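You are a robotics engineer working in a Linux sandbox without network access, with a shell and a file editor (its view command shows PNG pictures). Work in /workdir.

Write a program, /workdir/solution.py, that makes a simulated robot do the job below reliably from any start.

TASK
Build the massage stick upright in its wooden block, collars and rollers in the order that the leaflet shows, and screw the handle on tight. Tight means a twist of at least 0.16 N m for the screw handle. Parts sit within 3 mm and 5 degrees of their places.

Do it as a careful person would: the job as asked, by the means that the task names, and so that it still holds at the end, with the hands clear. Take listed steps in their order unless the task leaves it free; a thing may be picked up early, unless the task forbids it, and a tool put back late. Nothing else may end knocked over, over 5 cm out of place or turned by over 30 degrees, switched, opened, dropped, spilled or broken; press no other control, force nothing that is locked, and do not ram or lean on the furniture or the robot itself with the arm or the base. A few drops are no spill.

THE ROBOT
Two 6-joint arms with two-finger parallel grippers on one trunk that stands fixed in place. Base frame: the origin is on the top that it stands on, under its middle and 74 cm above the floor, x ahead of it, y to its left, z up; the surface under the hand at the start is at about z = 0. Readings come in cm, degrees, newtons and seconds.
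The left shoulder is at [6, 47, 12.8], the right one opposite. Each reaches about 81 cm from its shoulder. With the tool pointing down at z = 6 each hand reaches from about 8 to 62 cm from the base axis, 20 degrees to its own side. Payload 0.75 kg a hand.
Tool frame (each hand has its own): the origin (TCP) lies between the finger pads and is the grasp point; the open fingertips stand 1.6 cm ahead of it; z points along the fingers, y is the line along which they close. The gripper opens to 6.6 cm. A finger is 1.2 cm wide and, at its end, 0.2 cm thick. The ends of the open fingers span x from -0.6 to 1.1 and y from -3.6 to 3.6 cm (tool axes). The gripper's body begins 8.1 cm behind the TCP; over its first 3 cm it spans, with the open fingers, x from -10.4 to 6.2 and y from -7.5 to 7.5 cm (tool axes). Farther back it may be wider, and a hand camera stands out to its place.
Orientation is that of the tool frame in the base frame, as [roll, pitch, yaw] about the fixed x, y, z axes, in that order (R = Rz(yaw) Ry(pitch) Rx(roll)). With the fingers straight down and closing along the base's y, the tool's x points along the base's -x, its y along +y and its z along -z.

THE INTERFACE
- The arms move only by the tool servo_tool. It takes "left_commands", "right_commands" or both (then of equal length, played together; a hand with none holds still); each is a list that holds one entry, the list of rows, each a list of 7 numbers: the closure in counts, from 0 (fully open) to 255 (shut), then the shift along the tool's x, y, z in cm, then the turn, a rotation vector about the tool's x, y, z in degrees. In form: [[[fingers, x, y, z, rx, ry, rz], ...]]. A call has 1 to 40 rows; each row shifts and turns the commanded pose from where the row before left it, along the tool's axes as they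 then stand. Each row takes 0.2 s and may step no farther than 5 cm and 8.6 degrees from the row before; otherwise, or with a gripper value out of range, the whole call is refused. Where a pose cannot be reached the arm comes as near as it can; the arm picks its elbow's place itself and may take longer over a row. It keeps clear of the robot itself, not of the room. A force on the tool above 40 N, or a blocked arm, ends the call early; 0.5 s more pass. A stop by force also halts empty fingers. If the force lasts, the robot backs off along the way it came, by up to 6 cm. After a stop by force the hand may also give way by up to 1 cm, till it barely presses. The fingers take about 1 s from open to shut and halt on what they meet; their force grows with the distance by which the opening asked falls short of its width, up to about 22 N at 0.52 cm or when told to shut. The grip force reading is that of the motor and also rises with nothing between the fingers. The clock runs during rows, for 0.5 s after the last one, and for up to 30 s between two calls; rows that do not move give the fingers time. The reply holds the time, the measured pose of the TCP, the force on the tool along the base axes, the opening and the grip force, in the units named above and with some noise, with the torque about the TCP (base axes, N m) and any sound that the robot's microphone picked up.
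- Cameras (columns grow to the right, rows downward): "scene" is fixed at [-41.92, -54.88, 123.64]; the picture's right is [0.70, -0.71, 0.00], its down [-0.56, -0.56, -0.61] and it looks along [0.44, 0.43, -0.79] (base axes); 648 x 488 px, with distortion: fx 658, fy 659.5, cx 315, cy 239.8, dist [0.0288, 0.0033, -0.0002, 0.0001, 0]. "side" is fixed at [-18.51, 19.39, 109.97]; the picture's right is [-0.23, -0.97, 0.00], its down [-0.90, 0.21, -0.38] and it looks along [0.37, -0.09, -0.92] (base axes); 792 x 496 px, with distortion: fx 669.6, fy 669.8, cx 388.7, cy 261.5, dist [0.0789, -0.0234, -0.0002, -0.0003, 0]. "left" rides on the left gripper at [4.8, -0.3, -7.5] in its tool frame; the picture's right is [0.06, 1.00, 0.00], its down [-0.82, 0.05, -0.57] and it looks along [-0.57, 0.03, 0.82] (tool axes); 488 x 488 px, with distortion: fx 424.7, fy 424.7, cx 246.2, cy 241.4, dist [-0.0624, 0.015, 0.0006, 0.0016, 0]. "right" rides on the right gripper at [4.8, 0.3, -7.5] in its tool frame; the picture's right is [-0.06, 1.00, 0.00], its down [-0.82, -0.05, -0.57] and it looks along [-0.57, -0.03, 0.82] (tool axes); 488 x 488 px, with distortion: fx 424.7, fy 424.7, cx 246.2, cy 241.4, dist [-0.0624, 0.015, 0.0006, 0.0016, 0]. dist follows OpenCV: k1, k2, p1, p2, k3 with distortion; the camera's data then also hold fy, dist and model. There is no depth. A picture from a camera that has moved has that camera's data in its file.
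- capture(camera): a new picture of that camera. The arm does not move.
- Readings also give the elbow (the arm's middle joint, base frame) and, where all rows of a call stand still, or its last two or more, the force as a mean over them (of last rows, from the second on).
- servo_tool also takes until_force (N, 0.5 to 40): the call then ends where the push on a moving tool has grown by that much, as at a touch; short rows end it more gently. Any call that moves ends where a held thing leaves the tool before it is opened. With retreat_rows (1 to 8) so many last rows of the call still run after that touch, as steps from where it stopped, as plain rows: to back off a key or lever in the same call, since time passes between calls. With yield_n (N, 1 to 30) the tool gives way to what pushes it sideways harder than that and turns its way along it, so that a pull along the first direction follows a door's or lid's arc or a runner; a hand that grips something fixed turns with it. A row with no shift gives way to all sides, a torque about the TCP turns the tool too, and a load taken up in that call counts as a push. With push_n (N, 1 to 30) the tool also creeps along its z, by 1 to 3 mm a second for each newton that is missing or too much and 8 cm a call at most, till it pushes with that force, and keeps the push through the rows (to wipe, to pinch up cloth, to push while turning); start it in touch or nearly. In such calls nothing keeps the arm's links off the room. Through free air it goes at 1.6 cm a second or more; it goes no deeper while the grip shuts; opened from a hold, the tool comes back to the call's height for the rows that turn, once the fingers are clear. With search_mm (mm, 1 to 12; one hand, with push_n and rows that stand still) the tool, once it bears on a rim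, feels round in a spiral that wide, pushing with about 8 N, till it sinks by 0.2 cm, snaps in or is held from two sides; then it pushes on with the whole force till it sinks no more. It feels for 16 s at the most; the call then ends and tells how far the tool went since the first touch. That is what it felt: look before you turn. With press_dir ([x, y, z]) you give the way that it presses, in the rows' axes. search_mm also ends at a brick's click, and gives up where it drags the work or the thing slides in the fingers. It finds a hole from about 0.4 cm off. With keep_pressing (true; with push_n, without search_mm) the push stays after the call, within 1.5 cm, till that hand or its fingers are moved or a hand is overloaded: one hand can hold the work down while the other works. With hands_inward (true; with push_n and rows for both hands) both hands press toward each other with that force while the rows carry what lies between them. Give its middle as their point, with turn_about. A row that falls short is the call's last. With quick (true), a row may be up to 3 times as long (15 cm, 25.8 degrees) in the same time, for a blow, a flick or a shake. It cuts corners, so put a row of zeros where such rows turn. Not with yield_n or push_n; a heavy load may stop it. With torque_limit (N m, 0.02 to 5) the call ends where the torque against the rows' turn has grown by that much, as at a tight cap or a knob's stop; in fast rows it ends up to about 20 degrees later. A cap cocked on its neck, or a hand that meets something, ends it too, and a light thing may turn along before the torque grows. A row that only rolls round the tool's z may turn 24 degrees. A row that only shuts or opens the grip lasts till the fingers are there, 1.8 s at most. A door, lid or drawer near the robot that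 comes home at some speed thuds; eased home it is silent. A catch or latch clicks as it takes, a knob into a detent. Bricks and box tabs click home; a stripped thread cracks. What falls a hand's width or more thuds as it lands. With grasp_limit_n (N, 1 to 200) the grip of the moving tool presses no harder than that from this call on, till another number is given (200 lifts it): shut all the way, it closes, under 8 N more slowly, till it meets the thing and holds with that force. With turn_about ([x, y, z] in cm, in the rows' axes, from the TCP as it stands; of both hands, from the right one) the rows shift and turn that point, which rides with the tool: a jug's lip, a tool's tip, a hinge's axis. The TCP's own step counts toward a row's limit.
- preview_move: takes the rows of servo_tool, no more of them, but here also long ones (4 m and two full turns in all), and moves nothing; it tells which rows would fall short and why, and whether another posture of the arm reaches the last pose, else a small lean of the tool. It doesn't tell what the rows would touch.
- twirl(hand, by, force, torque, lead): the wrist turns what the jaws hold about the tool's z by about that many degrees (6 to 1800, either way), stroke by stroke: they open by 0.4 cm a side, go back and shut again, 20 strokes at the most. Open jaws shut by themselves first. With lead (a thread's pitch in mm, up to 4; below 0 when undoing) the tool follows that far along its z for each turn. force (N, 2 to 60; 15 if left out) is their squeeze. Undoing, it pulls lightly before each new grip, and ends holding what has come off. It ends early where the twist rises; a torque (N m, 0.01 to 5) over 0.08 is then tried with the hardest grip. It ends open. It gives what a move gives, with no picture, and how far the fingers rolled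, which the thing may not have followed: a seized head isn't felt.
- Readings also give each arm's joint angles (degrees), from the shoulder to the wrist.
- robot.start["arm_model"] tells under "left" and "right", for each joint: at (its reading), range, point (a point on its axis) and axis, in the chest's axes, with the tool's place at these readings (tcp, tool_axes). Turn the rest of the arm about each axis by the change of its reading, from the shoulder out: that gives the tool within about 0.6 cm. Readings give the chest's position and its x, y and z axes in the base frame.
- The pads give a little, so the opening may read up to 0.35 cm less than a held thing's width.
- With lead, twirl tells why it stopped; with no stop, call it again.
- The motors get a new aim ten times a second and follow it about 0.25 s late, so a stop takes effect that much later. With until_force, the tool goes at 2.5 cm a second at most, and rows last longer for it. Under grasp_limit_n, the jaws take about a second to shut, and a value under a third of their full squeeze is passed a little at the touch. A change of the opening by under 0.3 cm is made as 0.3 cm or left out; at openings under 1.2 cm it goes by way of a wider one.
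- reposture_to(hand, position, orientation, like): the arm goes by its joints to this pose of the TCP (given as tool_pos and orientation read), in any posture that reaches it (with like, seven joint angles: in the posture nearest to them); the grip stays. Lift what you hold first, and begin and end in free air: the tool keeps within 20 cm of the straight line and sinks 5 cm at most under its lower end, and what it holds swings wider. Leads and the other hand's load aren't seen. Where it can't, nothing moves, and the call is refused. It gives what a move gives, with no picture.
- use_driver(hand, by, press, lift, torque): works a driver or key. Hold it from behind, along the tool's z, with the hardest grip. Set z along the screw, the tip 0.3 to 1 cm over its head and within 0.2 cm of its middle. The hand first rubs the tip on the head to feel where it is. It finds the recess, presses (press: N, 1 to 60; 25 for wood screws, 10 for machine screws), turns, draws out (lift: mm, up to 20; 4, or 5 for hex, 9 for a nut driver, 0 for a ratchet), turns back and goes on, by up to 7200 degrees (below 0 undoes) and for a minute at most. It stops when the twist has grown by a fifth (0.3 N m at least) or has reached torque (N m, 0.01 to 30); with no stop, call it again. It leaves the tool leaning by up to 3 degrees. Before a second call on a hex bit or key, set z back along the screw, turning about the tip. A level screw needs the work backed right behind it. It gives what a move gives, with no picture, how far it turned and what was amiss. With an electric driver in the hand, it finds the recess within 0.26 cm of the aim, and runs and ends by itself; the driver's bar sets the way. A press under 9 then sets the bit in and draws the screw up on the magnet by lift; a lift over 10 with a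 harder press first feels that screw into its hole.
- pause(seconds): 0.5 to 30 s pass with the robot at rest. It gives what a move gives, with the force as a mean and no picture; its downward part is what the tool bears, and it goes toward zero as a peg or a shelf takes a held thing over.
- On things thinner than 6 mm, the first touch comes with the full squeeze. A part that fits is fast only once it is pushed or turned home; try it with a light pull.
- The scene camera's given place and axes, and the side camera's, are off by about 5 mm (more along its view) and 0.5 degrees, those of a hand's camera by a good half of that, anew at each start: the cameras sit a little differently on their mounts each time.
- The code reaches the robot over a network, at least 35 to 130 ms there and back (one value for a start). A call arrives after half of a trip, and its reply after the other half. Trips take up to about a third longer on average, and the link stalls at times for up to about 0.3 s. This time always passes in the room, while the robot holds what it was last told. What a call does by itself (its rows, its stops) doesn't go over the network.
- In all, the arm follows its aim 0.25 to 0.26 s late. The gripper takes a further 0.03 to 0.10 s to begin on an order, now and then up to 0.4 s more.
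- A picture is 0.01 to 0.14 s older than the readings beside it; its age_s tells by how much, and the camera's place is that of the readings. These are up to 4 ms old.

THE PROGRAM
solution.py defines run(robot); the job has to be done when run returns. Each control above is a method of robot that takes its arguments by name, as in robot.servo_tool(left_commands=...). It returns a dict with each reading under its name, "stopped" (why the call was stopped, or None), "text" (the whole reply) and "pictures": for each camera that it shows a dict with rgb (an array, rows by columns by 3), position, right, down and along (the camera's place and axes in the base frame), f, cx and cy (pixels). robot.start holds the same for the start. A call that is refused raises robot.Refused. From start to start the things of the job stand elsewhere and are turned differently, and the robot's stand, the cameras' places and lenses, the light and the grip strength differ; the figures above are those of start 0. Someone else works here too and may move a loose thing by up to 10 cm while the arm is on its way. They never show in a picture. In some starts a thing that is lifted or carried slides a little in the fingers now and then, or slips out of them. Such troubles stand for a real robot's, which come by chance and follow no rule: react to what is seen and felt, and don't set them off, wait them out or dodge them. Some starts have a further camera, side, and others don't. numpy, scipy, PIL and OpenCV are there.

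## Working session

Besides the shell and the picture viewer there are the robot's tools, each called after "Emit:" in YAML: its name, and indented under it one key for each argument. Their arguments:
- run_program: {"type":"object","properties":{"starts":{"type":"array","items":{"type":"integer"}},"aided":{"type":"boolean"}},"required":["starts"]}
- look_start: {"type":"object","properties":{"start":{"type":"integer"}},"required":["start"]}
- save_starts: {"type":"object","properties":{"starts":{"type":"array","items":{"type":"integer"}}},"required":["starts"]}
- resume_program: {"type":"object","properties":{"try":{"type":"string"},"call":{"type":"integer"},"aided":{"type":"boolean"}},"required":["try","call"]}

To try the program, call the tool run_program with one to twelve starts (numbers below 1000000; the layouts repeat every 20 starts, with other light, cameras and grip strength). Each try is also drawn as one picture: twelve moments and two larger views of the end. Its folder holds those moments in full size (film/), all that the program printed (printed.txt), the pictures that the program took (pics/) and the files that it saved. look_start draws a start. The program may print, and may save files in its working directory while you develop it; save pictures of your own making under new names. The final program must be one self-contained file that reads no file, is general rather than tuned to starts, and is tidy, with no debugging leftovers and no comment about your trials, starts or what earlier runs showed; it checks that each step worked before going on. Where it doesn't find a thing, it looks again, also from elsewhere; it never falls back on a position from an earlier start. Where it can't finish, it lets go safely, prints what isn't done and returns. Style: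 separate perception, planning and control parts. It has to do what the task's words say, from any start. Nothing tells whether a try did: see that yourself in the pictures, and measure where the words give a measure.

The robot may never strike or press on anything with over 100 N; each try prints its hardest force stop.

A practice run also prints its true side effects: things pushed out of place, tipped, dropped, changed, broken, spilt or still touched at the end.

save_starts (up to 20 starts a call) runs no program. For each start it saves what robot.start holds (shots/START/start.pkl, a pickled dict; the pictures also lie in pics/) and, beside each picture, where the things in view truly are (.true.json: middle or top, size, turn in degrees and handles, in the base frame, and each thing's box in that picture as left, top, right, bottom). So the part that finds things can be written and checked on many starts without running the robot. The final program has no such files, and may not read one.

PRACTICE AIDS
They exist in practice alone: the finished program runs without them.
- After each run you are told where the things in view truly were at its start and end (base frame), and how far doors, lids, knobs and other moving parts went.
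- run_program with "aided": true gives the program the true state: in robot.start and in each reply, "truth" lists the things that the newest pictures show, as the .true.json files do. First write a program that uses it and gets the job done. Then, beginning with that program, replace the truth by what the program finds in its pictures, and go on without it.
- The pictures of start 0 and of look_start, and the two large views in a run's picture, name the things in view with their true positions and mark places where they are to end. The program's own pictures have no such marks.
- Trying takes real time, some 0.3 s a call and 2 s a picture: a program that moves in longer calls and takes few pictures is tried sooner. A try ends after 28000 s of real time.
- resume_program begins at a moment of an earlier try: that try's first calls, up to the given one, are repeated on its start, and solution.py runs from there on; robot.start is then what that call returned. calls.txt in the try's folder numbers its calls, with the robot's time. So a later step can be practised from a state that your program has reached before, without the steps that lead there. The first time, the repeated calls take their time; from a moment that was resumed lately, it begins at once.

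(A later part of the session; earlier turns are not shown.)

View /workdir/tmp/a.png

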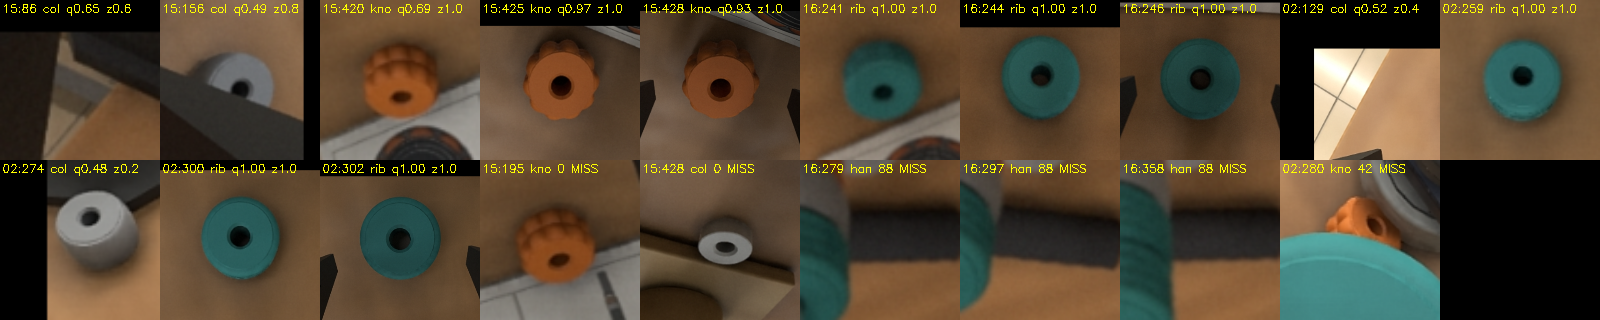

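```bash
cd /workdir && cat build.sh && wc -l src/*.py && cat src/a_geometry.py src/b_perception.py
```

```text
#!/bin/sh
cd /workdir
if [ "$1" = final ]; then cat src/[a-e]_*.py | grep -v '#D$' > solution.py; else cat src/[a-e]_*.py src/z_dev.py > solution.py; fi
   238 src/a_geometry.py
   492 src/b_perception.py
   365 src/c_planning.py
   174 src/d_control.py
   520 src/e_task.py
   213 src/p0.py
   114 src/z_dev.py
  2116 total
"""Threads the collars and rollers of a massage stick on its rod and screws the handle on tight.

Lengths are in cm, angles in degrees; a pose is a 4 x 4 matrix in the base frame.
"""
import itertools
from contextlib import suppress
from copy import copy
from dataclasses import dataclass

import cv2
import numpy as np
from scipy.optimize import least_squares
from scipy.sparse.csgraph import dijkstra
from scipy.spatial.transform import Rotation

# ======================================================================================
# The kit
# ======================================================================================

FLANGE = 1.8
# Each shape is a list of convex pieces, each piece a list of (distance along the axis from the
# middle, radius). A handle's axis points from its threaded mouth to its closed end; the "foot"
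# is as much of the rod's own handle as shows above the block.
PROFILES = {
    "collar": [[(-0.5, 1.42), (-0.42, 1.5), (0.42, 1.5), (0.5, 1.42)]],
    "smooth": [[(-1.2, 1.8), (-1.05, 1.93), (-0.6, 2.04), (0.6, 2.04), (1.05, 1.93), (1.2, 1.8)]],
    "ribbed": [[(-1.2, 1.8), (-0.9, 2.04), (0.9, 2.04), (1.2, 1.8)]],
    "knobbly": [[(-1.2, 1.75), (-0.65, 2.02), (0.65, 2.02), (1.2, 1.75)]],
    "handle": [[(-4.7, 1.7), (-4.6, FLANGE), (-3.95, FLANGE), (-3.85, 1.7)]] + [
        [(min(bulge + d, 4.7), 1.46 + 0.04 * np.cos(5 * d)) for d in (-0.7, -0.3, -0.15, 0, 0.15, 0.3, 0.7)]
        for bulge in np.arange(-2.93, 4.7, 1.25)],
    "foot": [[(2.8, 1.7), (2.7, FLANGE), (2.05, FLANGE), (1.95, 1.7)], [(1.95, 1.47), (-2.8, 1.47)]],
}
HALF = {"collar": 0.5, "smooth": 1.2, "ribbed": 1.2, "knobbly": 1.2, "handle": 4.7, "foot": 2.8}
RADIUS = {"collar": 1.5, "smooth": 2.05, "ribbed": 2.05, "knobbly": 2.05, "handle": 1.5, "foot": 1.5}
COLOUR = {"collar": "pale", "smooth": "pale", "ribbed": "teal", "knobbly": "orange", "handle": "dark", "foot": "dark"}
RINGS = ("collar", "smooth", "ribbed", "knobbly")
PLATE_HALF, PLATE_TOP = 6.0, 1.2
SOCKET_RADIUS, SOCKET_TOP = 3.25, 4.6
STACK_FOOT = 10.2
FOOT_MIDDLE = STACK_FOOT - HALF["foot"]
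STUD_TOP = 28.0
# The handle's mouth over the last collar when it is set on the stud and when it is home; the turn in between.
GAP_SEATED, GAP_HOME, THREAD = 0.9, 0.2, 2200.0
PAGE_WIDTH, PAGE_HEIGHT, PAGE_LEAN, EASEL_DEPTH = 42.0, 30.0, 28.0, 19.3
# The middles (across, up) of the leaflet's panels that add a roller, between those for the two collars.
ROLLER_PANELS = np.array([(10.0 * (panel % 4) - 15, 23.0 - 8.8 * (panel // 4)) for panel in range(2, 8)])
# The dark disc in the leaflet's last panel.
DISC, DISC_RADIUS = np.array([15.1, 5.0]), 3.5

# ======================================================================================
# Geometry
# ======================================================================================

UP = np.array([0.0, 0.0, 1.0])
FLAT = np.array([1.0, 1.0, 0.0])


class Setback(Exception):
    """A step did not work out."""


class NoWay(Setback):
    """No free path leads to a pose."""


def norm(v):
    return np.linalg.norm(v, axis=-1)


def unit(v):
    return np.asarray(v, float) / np.maximum(norm(v), 1e-9)[..., None]


def heading(v):
    return np.degrees(np.arctan2(v[1], v[0]))


def towards(angle):
    return np.array([np.cos(np.radians(angle)), np.sin(np.radians(angle)), 0.0])


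def about(axis, angle):
    """Rotations about the x (0), y (1) or z (2) axis."""
    angle = np.radians(angle)
    i, j = (axis + 1) % 3, (axis + 2) % 3
    m = np.zeros(np.shape(angle) + (3, 3))
    m[..., axis, axis] = 1
    m[..., i, i] = m[..., j, j] = np.cos(angle)
    m[..., j, i], m[..., i, j] = np.sin(angle), -np.sin(angle)
    return m


def rotation(vector):
    return Rotation.from_rotvec(vector, degrees=True).as_matrix()


def rotation_vector(matrix):
    return Rotation.from_matrix(matrix).as_rotvec(degrees=True)


def swing(a, b):
    """The smallest rotation that takes direction a to direction b."""
    normal = np.cross(a, b)
    return rotation(unit(normal) * np.degrees(np.arctan2(norm(normal), np.dot(a, b))))


def basis(axis):
    """A rotation whose third column is the given axis."""
    x = unit(np.cross([0.0, 1.0, 0.0] if abs(axis[2]) > 0.7 else UP, axis))
    return np.column_stack([x, np.cross(axis, x), axis])


def pose(position, axes=np.eye(3)):
    m = np.zeros(np.shape(position)[:-1] + (4, 4))
    m[..., :3, :3], m[..., :3, 3], m[..., 3, 3] = axes, position, 1
    return m


def carry(frame, points):
    return np.asarray(points) @ frame[:3, :3].T + frame[:3, 3]


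def shifted(frame, offset):
    return pose(offset) @ frame


def pivoted(frame, axes, centre):
    return pose(centre - axes @ centre, axes) @ frame


def hand_axes(azimuth, tilt):
    """Fingers down, the camera's side facing azimuth, the fingertips swung that way by tilt."""
    return about(2, azimuth) @ about(1, -tilt) @ np.diag([1.0, -1.0, -1.0])


def circle(count):
    a = np.arange(count) * 2 * np.pi / count
    return np.column_stack([np.cos(a), np.sin(a)])


def lathe(profile, count=72):
    return np.vstack([np.column_stack([r * circle(count), np.full(count, z)]) for z, r in profile])


def grid(*ranges):
    return np.array(list(itertools.product(*ranges)), float)


def best_first(entries):
    return sorted(entries, key=lambda entry: -entry[0])


@dataclass(eq=False)
class Part:
    kind: str
    centre: np.ndarray
    axis: np.ndarray
    quality: float = 1.0

    def moved(self, frame):
        return Part(self.kind, carry(frame, self.centre), frame[:3, :3] @ self.axis, self.quality)

    @property
    def mouth(self):
        return self.centre - HALF[self.kind] * self.axis

    @property
    def upright(self):
        return abs(self.axis[2]) > 0.7

    @property
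    def rest(self):
        """The height of its middle over what it lies on."""
        extent = np.vstack(PROFILES[self.kind]) @ [self.axis[2], norm(self.axis[:2])]
        return extent.max() - 0.15 * (self.kind == "handle")

    def settled(self):
        """As it comes to lie on the table: a ring on its face, the handle on its side."""
        part = Part(self.kind, self.centre * FLAT, unit(self.axis * FLAT) if self.kind == "handle" else UP)
        return part.moved(pose(part.rest * UP))


class Chain:
    """An arm's kinematics. Joints: heading, lean, elbow, forearm roll, wrist pitch, wrist roll."""

    MOVING = [0, 1, 3, 4, 5, 6]

    def __init__(self, model, chest):
        points = np.array(model["point"] + [model["tcp"]]) + chest
        self.shoulder = points[1]
        self.upper, self.fore, self.hand = norm(np.diff(points[[1, 3, 5, 7]], axis=0))
        sense = np.sign(model["axis"][0][2])
        rise = points[3] - points[1]
        crook = np.degrees(np.arctan2(rise @ towards(sense * model["at"][0]), rise[2])) - model["at"][1]
        self.sense, self.zero = np.array([sense, 1, 1, sense, 1, sense]), np.array([0, crook, -crook, 0, 0, 0])
        self.low, self.high = np.array(model["range"])[self.MOVING].T + self.zero
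        self.low[2], self.low[4] = 12.0, 6.0

    def joints(self, readings):
        return np.array(readings)[self.MOVING] * self.sense + self.zero

    def links(self, q):
        """Elbow, wrist, tool pose and joint axes, for one posture or many."""
        q = np.moveaxis(q, -1, 0)
        base = about(2, q[0])
        elbow = self.shoulder + self.upper * (base @ about(1, q[1]))[..., 2]
        fore = base @ about(1, q[1] + q[2]) @ about(2, q[3])
        wrist = elbow + self.fore * fore[..., 2]
        tool = fore @ about(1, q[4]) @ about(2, q[5])
        axes = [base[..., 2], base[..., 1], base[..., 1], fore[..., 2], fore[..., 1], tool[..., 2]]
        return elbow, wrist, pose(wrist + self.hand * tool[..., 2], tool), np.stack(axes, -2)

    def tool(self, q):
        return self.links(q)[2]

    def load(self, q):
        """The rough moment of the arm's weight about each joint, in N m."""
        elbow, wrist, tool, axes = self.links(q)
        hand = 0.09 * tool[..., :3, :3] @ [-1.2, 0.0, 8.0]
        fore = hand + 0.13 * (wrist - elbow)
        upper = fore + 0.22 * (elbow - self.shoulder)
        return np.sum(np.cross(UP, np.stack([upper, upper, fore, hand, hand, hand], -2)) * axes, -1)

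    def solve(self, tool):
        """The elbow-up posture for a tool pose; the arm is stretched where it is out of reach."""
        x, y, z = tool[:3, 3] - self.hand * tool[:3, 2] - self.shoulder
        cosine = (x * x + y * y + z * z - self.upper ** 2 - self.fore ** 2) / (2 * self.upper * self.fore)
        bend = np.arccos(np.clip(cosine, -1, 1))
        lean = np.arctan2(np.hypot(x, y), z) - np.arctan2(np.sin(bend), self.upper / self.fore + np.cos(bend))
        arm = np.degrees([np.arctan2(y, x), lean, bend])
        m = (about(2, arm[0]) @ about(1, arm[1] + arm[2])).T @ tool[:3, :3]
        wrist = [np.arctan2(m[1, 2], m[0, 2]), np.arccos(np.clip(m[2, 2], -1, 1)), np.arctan2(m[2, 1], -m[2, 0])]
        return np.r_[arm, np.degrees(wrist)]

    def slack(self, q):
        """How far the nearest joint is from its end."""
        return np.minimum(q - self.low, self.high - q).min()


# ======================================================================================
# Perception
# ======================================================================================

SHAPES = {kind: [lathe(piece) for piece in pieces] for kind, pieces in PROFILES.items()}
OPEN = 6.6
PAD = np.array([0.3, 0.0, 0.6])
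# The finger on the tool's +y side, from its inner face; first the two corners of its tip.
FINGER = np.array([(0.96, 0, 1.35), (0, 0, 1.4), (-0.85, 0, -6.3), (2.6, 1.7, -5), (-2.3, 2.4, -5)])


def fingers(width):
    return [(FINGER + [0, width / 2, 0]) * [1, side, 1] for side in (-1, 1)]


def surface(part):
    return carry(pose(part.centre, basis(part.axis)), np.vstack(SHAPES[part.kind]))


def wood_colour(pictures):
    """The table's colour as one camera shows it."""
    rgb = np.vstack([picture["rgb"][::4, ::4].reshape(-1, 3) for picture in pictures]) + 4.0
    red, blue = np.log(rgb[:, 0] / rgb[:, 1]), np.log(rgb[:, 2] / rgb[:, 1])
    wood = (red > 0.18) & (red < 0.55) & (blue < -0.26) & (blue > -0.8) & (rgb[:, 1] > 40)
    if wood.mean() < 0.03:
        raise Setback("the camera does not show the table")
    return np.median(rgb[wood], 0)


def sample(image, pixels):
    """The image between its pixels; zero outside it."""
    flat = np.asarray(pixels, np.float32).reshape(1, -1, 2)
    image = np.asarray(image, np.float32)
    runs = [cv2.remap(image, flat[:, k:k + 30000], None, cv2.INTER_LINEAR)[0] for k in range(0, flat.shape[1], 30000)]
    return np.concatenate(runs).reshape(np.shape(pixels)[:-1] + image.shape[2:])


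def blobs(mask, least):
    """The pixels of each connected patch of the mask."""
    mask = cv2.morphologyEx(mask.astype(np.uint8), cv2.MORPH_OPEN, np.ones((3, 3)))
    count, labels, stats, _ = cv2.connectedComponentsWithStats(mask)
    return [np.argwhere(labels == k)[:, ::-1] for k in range(1, count) if stats[k, 4] >= least]


class View:
    """A picture with its camera's pose. Its colours are judged against the table's wood."""

    def __init__(self, picture, frame, wood):
        self.frame = frame
        self.focal = np.array([picture["f"], picture.get("fy", picture["f"])])
        self.middle = np.array([picture["cx"], picture["cy"]])
        self.dist = np.array(picture.get("dist", np.zeros(5)), float)
        self.tint = (cv2.GaussianBlur(picture["rgb"].astype(np.float32), (0, 0), 0.8) + 4) / np.float32(wood)
        r, self.grey, b = cv2.split(self.tint)
        red, blue = np.log(r / self.grey), np.log(b / self.grey)
        self.cool = (self.grey + b - 2 * r) / (1 + self.grey)
        teal = -1.4 * red - blue > 0.35
        plain = np.where(teal, 0, 1.6 * blue - 1.2 * red)
        self.masks = {"orange": 1.6 * red - 1.8 * blue > 0.5, "teal": teal,
                      "pale": (plain > 0.45) & (self.grey > 0.55), "dark": (plain > 0.25) & (self.grey < 0.75)}
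        self.masks["wood"] = ~np.any(list(self.masks.values()), 0)
        self.masks["plain"] = (plain > 0.3) & (self.grey > 0.3)
        self.clear = np.ones(r.shape, np.uint8)
        self.rgb, self.wood = picture["rgb"], wood  #D
        self.dbg = []  #D

    @property
    def position(self):
        return self.frame[:3, 3]

    def contrast(self, colour):
        """An image in which things of that colour stand out brightly from wood."""
        if colour == "dark":
            return np.minimum(self.cool, 0.15) - np.minimum(self.grey, 1.0)
        return {"orange": -self.cool, "white": 0.3 * self.grey}.get(colour, self.cool)

    def project(self, points):
        local = (np.asarray(points, float) - self.position) @ self.frame[:3, :3]
        depth = np.maximum(local[..., 2], 0.1)
        x, y = local[..., 0] / depth, local[..., 1] / depth
        k1, k2, p1, p2, k3 = self.dist
        r = np.minimum(x * x + y * y, 2.0)
        gain = 1 + r * (k1 + r * (k2 + r * k3)) + np.clip(2 * p1 * y + 2 * p2 * x, -0.1, 0.1)
        return np.stack([x * gain + p2 * r, y * gain + p1 * r], -1) * self.focal + self.middle

    def rays(self, pixels):
        flat = (np.asarray(pixels, float) - self.middle) / self.focal
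        ideal = cv2.undistortPoints(flat.reshape(-1, 1, 2), np.eye(3), self.dist).reshape(flat.shape)
        return unit(np.concatenate([ideal, np.ones_like(ideal[..., :1])], -1)) @ self.frame[:3, :3].T

    def on_level(self, rays, height):
        return self.position + rays * (height - self.position[2]) / np.minimum(rays[..., 2:], -1e-3)

    def scale(self, point):
        """Pixels per cm at a point."""
        return self.focal[0] / max((point - self.position) @ self.frame[:3, 2], 3.0)

    def hide(self, points, margin=5):
        """Marks what lies behind a convex thing as not seen."""
        points = points[(points - self.position) @ self.frame[:3, 2] > -2.0]
        if len(points):
            hull = cv2.convexHull(np.int32(self.project(points)))
            cv2.fillConvexPoly(self.clear, hull, 0)
            cv2.polylines(self.clear, [hull], True, 0, 2 * margin)

    def without(self, things):
        view = copy(self)
        view.clear = self.clear.copy()
        for points in things:
            view.hide(points, 1)
        return view


def share(views, colour, points):
    """For each point, the share of the views seeing it in which it has that colour."""
    hits, seen = 0.0, 0.3
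    for view in views:
        both = sample(np.dstack([view.masks[colour] & view.clear, view.clear]), view.project(points))
        hits, seen = hits + both[..., 0], seen + both[..., 1]
    return hits / seen


def outline(view, part, count=90):
< truncated lines 376-457 >
...(ring.centre, basis(ring.axis)), lathe(rims)))).reshape(2, -1)
    return np.tanh(12 * np.abs(outer - inner) / (outer + inner + 0.1)).mean()


def fit_load(view, load):
    """A part between the fingers, which may have slid, and swung about the line from pad to pad."""
    def swung(part, angles, centre):
        return [part.moved(pivoted(np.eye(4), rotation(angle * view.tool[:3, 1]), centre)) for angle in angles]

    starts = swung(load, (0, -20, 20, -40, 40, -60, 60), carry(view.tool, PAD))
    starts += [load.moved(pose(slide * load.axis)) for slide in (-1.2, 1.2)]
    fits = [fit_part(view, start, basis(start.axis).T[:2] if load.kind == "handle" else ()) for start in starts]
    fit = max(fits, key=lambda fit: fit.quality)
    if load.kind == "handle":
        return fit if fit.quality > fits[0].quality + 0.1 else fits[0]
    for angles in (range(-80, 81, 2), range(-8, 9)):
        fit = fit_part(view, max(swung(fit, angles, fit.centre), key=lambda ring: bore_merit(view, ring)), reach=0.3)
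    if HALF[load.kind] * norm(np.cross(fit.axis, load.axis)) < 0.1:
        fit.axis = load.axis
    return fit


def guesses(kind, spots):
    """How parts of that kind may lie in a patch of their colour: for each part, the ways to try."""
    spread, ways = np.linalg.eigh(np.cov(spots.T))
    width, length = 4 * np.sqrt(np.abs(spread[1:])) / RADIUS[kind]
    centre, across, along = spots.mean(0), ways[:, 1], ways[:, 2]
    if kind == "handle":
        shifts, axes = (0,) if 1.4 < width < 4.7 and 3.0 < length < 13 else (), [along, -along, UP, -UP]
    else:
        shifts = () if width < 0.6 or length > 6 else (0,) if length < 3.4 else (-1, 1)
        axes = [UP, across, along] + [unit(UP + way) for way in (across, -across, along, -along)]
    return [[Part(kind, centre + shift * RADIUS[kind] * along, axis) for axis in axes] for shift in shifts]


def best_fit(view, ways, tolerance):
    """Of the ways in which one part may lie, the one that suits the view best, as a list of one or none."""
    fits = []
    for guess in ways:
        handle, flat = guess.kind == "handle", guess.axis[2] == 1
        part = fit_part(view, guess, UP if handle or flat else basis(guess.axis).T[:2], needed=0.8)
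        height = abs(part.centre[2] - part.rest) - (PLATE_TOP if part.centre[2] > part.rest else 0)
        if part.quality > 0.65 and height < tolerance * view.position[2] and (handle or looks_right(view, part)):
            doubt = 0 if abs(part.axis[2]) > 0.88 else 0.15 if abs(part.axis[2]) < 0.25 else 0.3
            fits.append((part.quality - doubt + (0 if handle else bore_merit(view, part)), part))
            if flat and fits[0][0] > 1.3:
                break
            if not (flat or handle):
                part.axis, part.quality = part.axis if doubt else UP, 0.74 * part.quality
    return [part for _, part in best_first(fits)[:1]]


def find_parts(view, kinds=RINGS + ("handle",), tolerance=0.08):
    """The parts on the table. Their distance, judged by their size, may be off by that share."""
    found = []
    for kind in kinds:
        for pixels in blobs(view.masks[COLOUR[kind]] & view.clear, 150):
            spots = view.on_level(view.rays(pixels[::1 + len(pixels) // 1500]), min(HALF[kind], RADIUS[kind]))
            found += [part for ways in guesses(kind, spots) for part in best_fit(view, ways, tolerance)]
    return found


def find_foot(views, spots, stack_top):
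    """Among spots on the table, the one where a slim column of that height hides the wood in every view."""
    heights = np.linspace(6.0, stack_top - 0.5, 6)
    around = share(views, "wood", spots[:, None] + lathe([(height, 4.0) for height in heights], 6)).mean(1)
    merits = around - 2 * share(views, "wood", spots[:, None] + grid([0], [0], heights)).max(1)
    log('foot', merits.max(), spots[np.argmax(merits)], np.max(merits * (norm(spots - spots[np.argmax(merits)]) > 4)))  #D
    if merits.max() < 0.4:
        return None
    peak = (merits > merits.max() - 0.1) & (norm(spots - spots[np.argmax(merits)]) < 3)
    foot = Part("foot", spots[peak].mean(0) + FOOT_MIDDLE * UP, UP)
    if stack_top > STACK_FOOT:
        return foot
    fits = [(view, fit_part(view, foot, reach=1.2)) for view in views]
    places = [view.on_level(unit(fit.centre - view.position), FOOT_MIDDLE) for view, fit in fits if fit.quality > 0.5]
    return Part("foot", np.median(places, 0), UP) if places else None


def find_plate(views, foot):
    """The pose of the block's square plate, from the edges that surround the foot."""
    side = grid([PLATE_HALF - 0.4, PLATE_HALF + 0.7], np.arange(-5, 5.1), [PLATE_TOP]).reshape(2, -1, 3)

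    def contrast(angle):
        rim = np.stack([side @ about(2, angle + 90 * k).T for k in range(4)], 1) + foot.centre * FLAT
        total = 0.0
        for view in views:
            pixels = view.project(rim)
            inner, outer = sample(view.grey / view.tint[..., 0], pixels)
            total += np.sum(np.where(np.abs(inner - outer) < 0.2, inner - outer, 0) * sample(view.clear, pixels).min(0))
        return total

    return pose(foot.centre * FLAT, about(2, max(np.arange(0, 90, 3.0), key=contrast)))


def page_points(places, spots):
    """Spots (across, up) of the leaflet's page for each place (x, y of its lower edge, facing)."""
    across, up = np.transpose(spots)
    lean = np.radians(PAGE_LEAN)
    local = np.column_stack([-np.where(up > 0, up * np.sin(lean), up), across, np.maximum(up, 0) * np.cos(lean)])
    return local @ np.swapaxes(about(2, places[..., 2]), -1, -2) + (places * FLAT)[..., None, :]


def disc_merit(views, places, gap=0.6):
    dark = share(views, "dark", page_points(places, DISC + max(0.85 * DISC_RADIUS - gap, 0.5) * circle(10)))
    pale = share(views, "pale", page_points(places, DISC + (DISC_RADIUS + min(gap, 1.2)) * circle(10)))
    return np.mean(dark * pale, -1)


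def find_leaflet(views, places):
    """The place at which the page's pale edge borders on wood and its dark disc on pale paper."""
    def merit(places, gap):
        edge = PAGE_WIDTH / 2
        inner, outer = (np.vstack([grid(np.linspace(-18, 18, 8), [way * gap]),
                                   grid([way * gap - edge, edge - way * gap], [2, 5, 8, 11])]) for way in (1, -1))
        pale = share(views, "pale", page_points(places, np.vstack([inner, grid([-10, 0, 10], [12, 22])])))
        rim = pale[:, :16] * share(views, "wood", page_points(places, outer))
        return (rim.mean(1) + 0.5 * disc_merit(views, places, gap)) * pale[:, 16:].mean(1)

    middles = share(views, "pale", page_points(places, [(-12, 4), (8, 4), (-9, 14), (0, 14), (9, 14)])).mean(1)
    places = places[np.argsort(-middles)[:4000]]
    for gap, step in ((3.0, 1.0), (1.5, 0.4), (0.6, 0.15), (0.3, 0.0)):
        merits = merit(places, gap)
        best = places[np.argmax(merits)]
        places = best + grid(*[np.arange(-4, 5)] * 3) * step * [1, 1, 2]
    log('leaflet', best, merits.max(), disc_merit(views, best))  #D
    return best if merits.max() > 0.15 else None


def read_panel(view, place, middle):
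    """The roller that the panel round that spot of the page adds, or None where the view does not show it."""
    window = view.project(page_points(place, middle + grid(*[np.linspace(-2.4, 2.4, 25)] * 2))).reshape(25, 25, 2)
    paper = sample(view.masks["pale"] & view.clear, window)
    if sample(view.clear, window).min() < 0.5 or paper[:, [0, -1]].mean() < 0.9:
        return None
    patch = sample(view.tint, window)
    patch = cv2.blur(patch / np.percentile(patch, 75, axis=(0, 1)), (7, 7)).reshape(-1, 3)
    red, green, _ = patch[np.argmin(patch.sum(1))]
    log('panel', middle, red, green)  #D
    if not 0.12 < green < 0.58:
        return None
    return "knobbly" if red > 1.28 * green else "ribbed" if red < 0.83 * green else "smooth"


def read_roller(views, place, middle):
    """The roller that a panel adds, if that reading leads by two views."""
    votes = [read_panel(view, place, middle) for view in views]
    second, first = sorted(RINGS, key=votes.count)[-2:]
    return first if votes.count(first) >= votes.count(second) + 2 else None


def find_stud(view, guess):
    """The rod's tip, which shows from straight above as concentric edges."""
    offsets = 0.025 * grid(*[np.arange(-96, 97)] * 2, [0]).reshape(193, 193, 3)
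    pixels = view.project(guess + offsets)
    across, along = np.gradient(sample(np.log(view.tint), pixels), 0.025, axis=(0, 1))
    slope = np.sum((across + 1j * along) ** 2, -1) * sample(view.clear, pixels)
    slope /= np.abs(slope) + 4.0
    spokes = offsets[72:-72, 72:-72] @ [1, 1j, 0]
    rims = sum(np.exp(-((np.abs(spokes) - radius) / 0.045) ** 2) for radius in (0.3, 0.4, 0.49))
    kernel = rims / rims.sum() * np.exp(2j * np.angle(spokes))
    merit = sum(cv2.filter2D(part(slope).copy(), -1, part(kernel).copy()) for part in (np.real, np.imag))
    merit *= norm(offsets) < 1.8
    stud = guess + offsets.reshape(-1, 3)[np.argmax(merit)]
    log('    stud', stud, stud - guess, merit.max())  #D
    view.dbg.append((view.project(stud[None]), view.project(stud + lathe([(0, 0.7)], 24))))  #D
    return stud if merit.max() > 0.25 else None


def handle_gap(view, top):
    """The height of the handle's mouth over the collar whose upper face is at top; None without a handle.

    It is measured from the collar's lower edge to the dark groove over the handle's flange.
    """
    if share([view], "dark", top + grid([0], [0], np.arange(3, 9))).mean() < 0.5:
        return None
    heights = np.arange(-2.2, 4.2, 0.025)
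    fronts = top + about(2, np.arange(-15, 16, 3)) @ unit((view.position - top) * FLAT) * RADIUS["collar"]
    _, green, blue = sample(np.log(view.tint), view.project(fronts[:, None] + heights[:, None] * UP)).mean(0).T
    collar = heights[4 + np.argmax((blue[8:] - blue[:-8]) * (heights[4:-4] < -0.2))]
    gaps = heights[8:] - collar - 2.07
    return gaps[np.argmax(np.where(np.abs(gaps - GAP_SEATED) < 1.0, green[:-8] - 3 * green[8:], -np.inf))]


def lies_on_stack(view, place):
    """Whether a view from the side shows the ring at that place of the rod."""
    fit = fit_part(view, place, reach=0.9, colour="white" if place.kind == "collar" else None)
    sight = fit.centre - view.position
    centre = view.position + sight * norm((place.centre - view.position) * FLAT) / norm(sight * FLAT)
    face = share([view], COLOUR[place.kind], centre + lathe([(HALF[place.kind], RADIUS[place.kind] - 0.45)], 16))
    log('    on stack', fit.quality, centre - place.centre, face.mean() * 1.3)  #D
    return abs(centre[2] - place.centre[2]) < 0.7 and face.mean() > 0.5


def find_fingertips(views):
    """The pixels of the two open fingers' foremost corners, from what is dark in all of the views."""
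    dark = np.percentile([view.grey - view.cool for view in views], 75, axis=0) < 0.65
    height, width = dark.shape
    tips = []
    for side in (1, -1):
        patches = [p for p in blobs(dark, height * width // 50) if side * (p[:, 0].mean() - width / 2) < 0]
        if not patches:
            raise Setback("the camera does not show its fingers")
        pixels = max(patches, key=len)
        tips.append(pixels[np.argmax(pixels @ [0.7 * side, -1])])
    return np.array(tips)


class Calibration:
    """Where an arm's tool and camera truly are, given what its motors read."""

    # Expected sizes of: joint offsets, joint sag under load, the camera's shift and turn on its mount.
    SPREAD = np.array([1.5, 1.5, 1.5, 4, 3, 3, 1e-3, 0.1, 0.2, 1, 1, 1e-3, 0.3, 0.3, 0.3, 0.4, 0.4, 0.4])

    def __init__(self, chain, mount):
        self.chain, self.nominal = chain, mount
        self.errors = np.zeros(len(self.SPREAD))
        self.tip_rays = None
        self.sightings = []

    @property
    def mount(self):
        return pose(self.errors[12:15]) @ self.nominal @ pose(np.zeros(3), rotation(self.errors[15:]))

    def true(self, read):
        return read + self.errors[:6] - self.errors[6:12] * self.chain.load(read)

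    def read(self, true):
        return 2 * true - self.true(true)

    def camera(self, read):
        return self.chain.tool(self.true(read)) @ self.mount

    def note(self, read, view, parts):
        self.sightings += [(read, carry(np.linalg.inv(view.frame), part.centre), RINGS.index(part.kind))
                           for part in parts if part.kind in RINGS and part.upright and part.quality > 0.75]

    def set_tips(self, rays):
        """Places the camera on its mount by the directions in which it sees the fingertips."""
        def misfit(errors):
            self.errors = errors
            return self.own_misfit()

        self.tip_rays = rays
        self.errors = least_squares(misfit, 0 * self.errors).x

    def own_misfit(self):
        tips = carry(np.linalg.inv(self.mount), [finger[0] for finger in fingers(OPEN)])
        return np.r_[self.errors / self.SPREAD, np.ravel(unit(tips) - self.tip_rays) / 0.004]


def calibrate(calibrations, radii):
    """Adjusts the arms till each ring lies on the table, and at one place, in all its sightings.

    Sightings closer together than a radius count as one ring; the radii are tried in turn.
    """
    reads = [np.array([sighting[0] for sighting in c.sightings]).reshape(-1, 6) for c in calibrations]
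    if sum(map(len, reads)) < 6:
        raise Setback("too few of the parts are in sight")
    local, kinds = (np.array([sighting[k] for c in calibrations for sighting in c.sightings]) for k in (1, 2))
    rest, noise = np.array([HALF[kind] for kind in RINGS])[kinds], 0.04 + 0.0015 * norm(local)

    def landed(x):
        for c, errors in zip(calibrations, np.split(x[len(RINGS):], len(calibrations))):
            c.errors = errors * c.SPREAD
        cameras = np.concatenate([c.camera(read) for c, read in zip(calibrations, reads)])
        sights = np.einsum("nij,nj->ni", cameras[:, :3, :3], local)
        stretch = (rest - cameras[:, 2, 3]) / sights[:, 2]
        return cameras[:, :2, 3] + sights[:, :2] * stretch[:, None], stretch - 1 - 0.015 * x[kinds]

    def misfit(x):
        spots, stretch = landed(x)
        seen = np.r_[np.ravel((spots - mean @ spots) / noise[:, None]), stretch / 0.012]
        tamed = np.sign(seen) * 2 * np.sqrt(np.log1p(seen ** 2 / 4))
        return np.concatenate([tamed, x[:len(RINGS)]] + [c.own_misfit() for c in calibrations])

    x = np.concatenate([np.zeros(len(RINGS))] + [c.errors / c.SPREAD for c in calibrations])
    for radius in radii:
        spots = landed(x)[0]
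        mean = ((norm(spots[:, None] - spots) <= radius) & (kinds[:, None] == kinds)) / noise ** 2
        mean /= mean.sum(1, keepdims=True)
        x = least_squares(misfit, x, ftol=1e-4).x
    landed(x)
    spots, stretch = landed(x)  #D
    log('calib', len(kinds), 'size', 0.015 * x[:4] * 100, 'xy med/90', np.percentile(norm(spots - mean @ spots), [50, 90]), 'range%', 100 * np.median(np.abs(stretch)))  #D
    for c in calibrations: log('   ', c.errors)  #D
```

```bash
cd /workdir && sed -n 125,225p src/b_perception.py
```

```text
def outline(view, part, count=90):
    """Points of the part that lie on its silhouette, and the outward normals there in the picture."""
    pieces = [carry(pose(part.centre, basis(part.axis)), piece) for piece in SHAPES[part.kind]]
    hulls = [piece[cv2.convexHull(np.float32(view.project(piece)), returnPoints=False)[:, 0]] for piece in pieces]
    polygons, points, normals = [view.project(hull) @ [1, 1j] for hull in hulls], [], []
    for hull in hulls:
        loop = np.vstack([hull, hull[:1]])
        length = np.r_[0, np.cumsum(norm(np.cross(np.diff(loop, axis=0), unit(hull - view.position))))]
        before, here, after = (np.column_stack([np.interp((np.arange(count) + lead) / count * length[-1], length, c)
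                                                for c in loop.T]) for lead in (0.1, 0.5, 0.9))
        keep, pixels = np.ones(count, bool), view.project(here) @ [1, 1j]
        for other, corners in zip(hulls, polygons):
            if other is not hull:
                keep &= np.imag((pixels[:, None] - corners) * np.conj(np.roll(corners, -1) - corners)).min(1) < 0
        points.append(here[keep])
        normals.append((unit(view.project(after) - view.project(before))[:, ::-1] * [1, -1])[keep])
    return np.vstack(points), np.vstack(normals)


def find_edges(layers, starts, normals, reach):
    """Along each normal, the steepest fall of the first layer that has the second on its inner side."""
    steps = np.arange(-reach - 3, reach + 2.01, 0.5)
    value, inside, clear = np.moveaxis(sample(layers, starts[:, None] + normals[:, None] * steps[:, None]), 2, 0)
    fall = value[:, 2:-6] - value[:, 8:]
    merit = fall * (inside[:, :-8] > 0.4) * (clear[:, 8:] > 0.9) * (1 - 0.3 * (steps[5:-3] / reach) ** 2)
    lines, best = np.arange(len(starts)), np.argmax(merit[:, 1:-1], 1) + 1
    before, at, after = (fall[lines, best + k] for k in (-1, 0, 1))
    shift = np.clip(0.5 * (after - before) / np.maximum(2 * at - before - after, 1e-6), -1, 1)
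    return starts + normals * (steps[5:-3][best] + 0.5 * shift)[:, None], merit[lines, best] > 0.06


def fit_part(view, part, turns=(), reach=0.7, colour=None, needed=0.35):
    """Moves a part, and turns it about the given axes, till its silhouette lies on the picture's edges.

    The quality of the result is the share of its visible outline on which edges were found; at
    least the needed share of the outline counts as visible.
    """
    own = COLOUR[part.kind]
    inside = (view.masks[own] | view.masks["plain"] & (own in ("pale", "dark"))) & view.clear
    layers = np.float32(np.dstack([view.contrast(colour or own), inside, view.clear]))
    turns = np.reshape(turns, (-1, 3))
    for span in (reach, 0.6 * reach, 0.25, 0.15):
        points, normals = outline(view, part)
        pixels, scale = view.project(points), view.scale(part.centre)
        visible = sample(view.clear, pixels + 2 * normals) > 0.9
        edges, found = find_edges(layers, pixels, normals, max(2, round(span * scale)))
        found &= visible
        if found.sum() < 18:
            return Part(part.kind, part.centre, part.axis, 0.0)
        points, normals, edges, centre = points[found], normals[found], edges[found], part.centre
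        slack = 0.4 + scale * {"knobbly": 0.08, "handle": 0.03, "foot": 0.03}.get(part.kind, 0.012)

        def motion(x):
            return shifted(pivoted(np.eye(4), rotation(x[3:] @ turns), centre), x[:3])

        def misfit(x):
            return np.sum((view.project(carry(motion(x), points)) - edges) * normals, 1) / slack

        x = least_squares(lambda x: np.r_[misfit(x), 0.3 * x[:3], 0.1 * x[3:]], np.zeros(3 + len(turns)),
                          loss="soft_l1" if span == reach else "cauchy", ftol=1e-4).x
        part = part.moved(motion(x))
    part.quality = np.sum(np.abs(misfit(x)) < 2) / max(visible.sum(), needed * len(visible))
    view.dbg.append((edges, view.project(outline(view, part)[0])))  #D
    return part


def looks_right(view, ring):
    """Whether a ring shows its bore where that should be in sight, and is as white or as grey as its kind."""
    facing = ring.axis @ unit(view.position - ring.centre)
    face = pose(ring.centre, basis(np.sign(facing) * ring.axis)) @ pose(HALF[ring.kind] * UP)
    bore, rim, body, table = (sample(view.grey, view.project(points)) for points in (
        carry(face, lathe([(-0.15, 0.3)], 8)), carry(face, lathe([(0, 1.05)], 12)),
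        0.75 * surface(ring) + 0.25 * ring.centre, ring.centre + lathe([(0, 4.0)], 24)))
    low, high = {"collar": (1.35, np.inf), "smooth": (0, 1.7)}.get(ring.kind, (0, np.inf))
    whiteness = np.percentile(body, 85) / np.clip(np.percentile(table, 60), 0.6, 1.2)
    return low < whiteness < high and (abs(facing) < 0.35 or bore.min() < 0.8 * np.median(rim))


def bore_merit(view, ring):
    """How well the two rims of the bore's chamfer lie on edges of the picture."""
    half = HALF[ring.kind] * np.sign(ring.axis @ (view.position - ring.centre))
    rims = [(z, radius + side) for side in (-0.05, 0.05) for z, radius in ((half, 0.71), (half - 0.15 * np.sign(half), 0.56))]
    inner, outer = sample(view.grey, view.project(carry(pose(ring.centre, basis(ring.axis)), lathe(rims)))).reshape(2, -1)
    return np.tanh(12 * np.abs(outer - inner) / (outer + inner + 0.1)).mean()


def fit_load(view, load):
    """A part between the fingers, which may have slid, and swung about the line from pad to pad."""
    def swung(part, angles, centre):
        return [part.moved(pivoted(np.eye(4), rotation(angle * view.tool[:3, 1]), centre)) for angle in angles]

    starts = swung(load, (0, -20, 20, -40, 40, -60, 60), carry(view.tool, PAD))
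    starts += [load.moved(pose(slide * load.axis)) for slide in (-1.2, 1.2)]
    fits = [fit_part(view, start, basis(start.axis).T[:2] if load.kind == "handle" else ()) for start in starts]
    fit = max(fits, key=lambda fit: fit.quality)
    if load.kind == "handle":
        return fit if fit.quality > fits[0].quality + 0.1 else fits[0]
    for angles in (range(-80, 81, 2), range(-8, 9)):
        fit = fit_part(view, max(swung(fit, angles, fit.centre), key=lambda ring: bore_merit(view, ring)), reach=0.3)
    if HALF[load.kind] * norm(np.cross(fit.axis, load.axis)) < 0.1:
        fit.axis = load.axis
```

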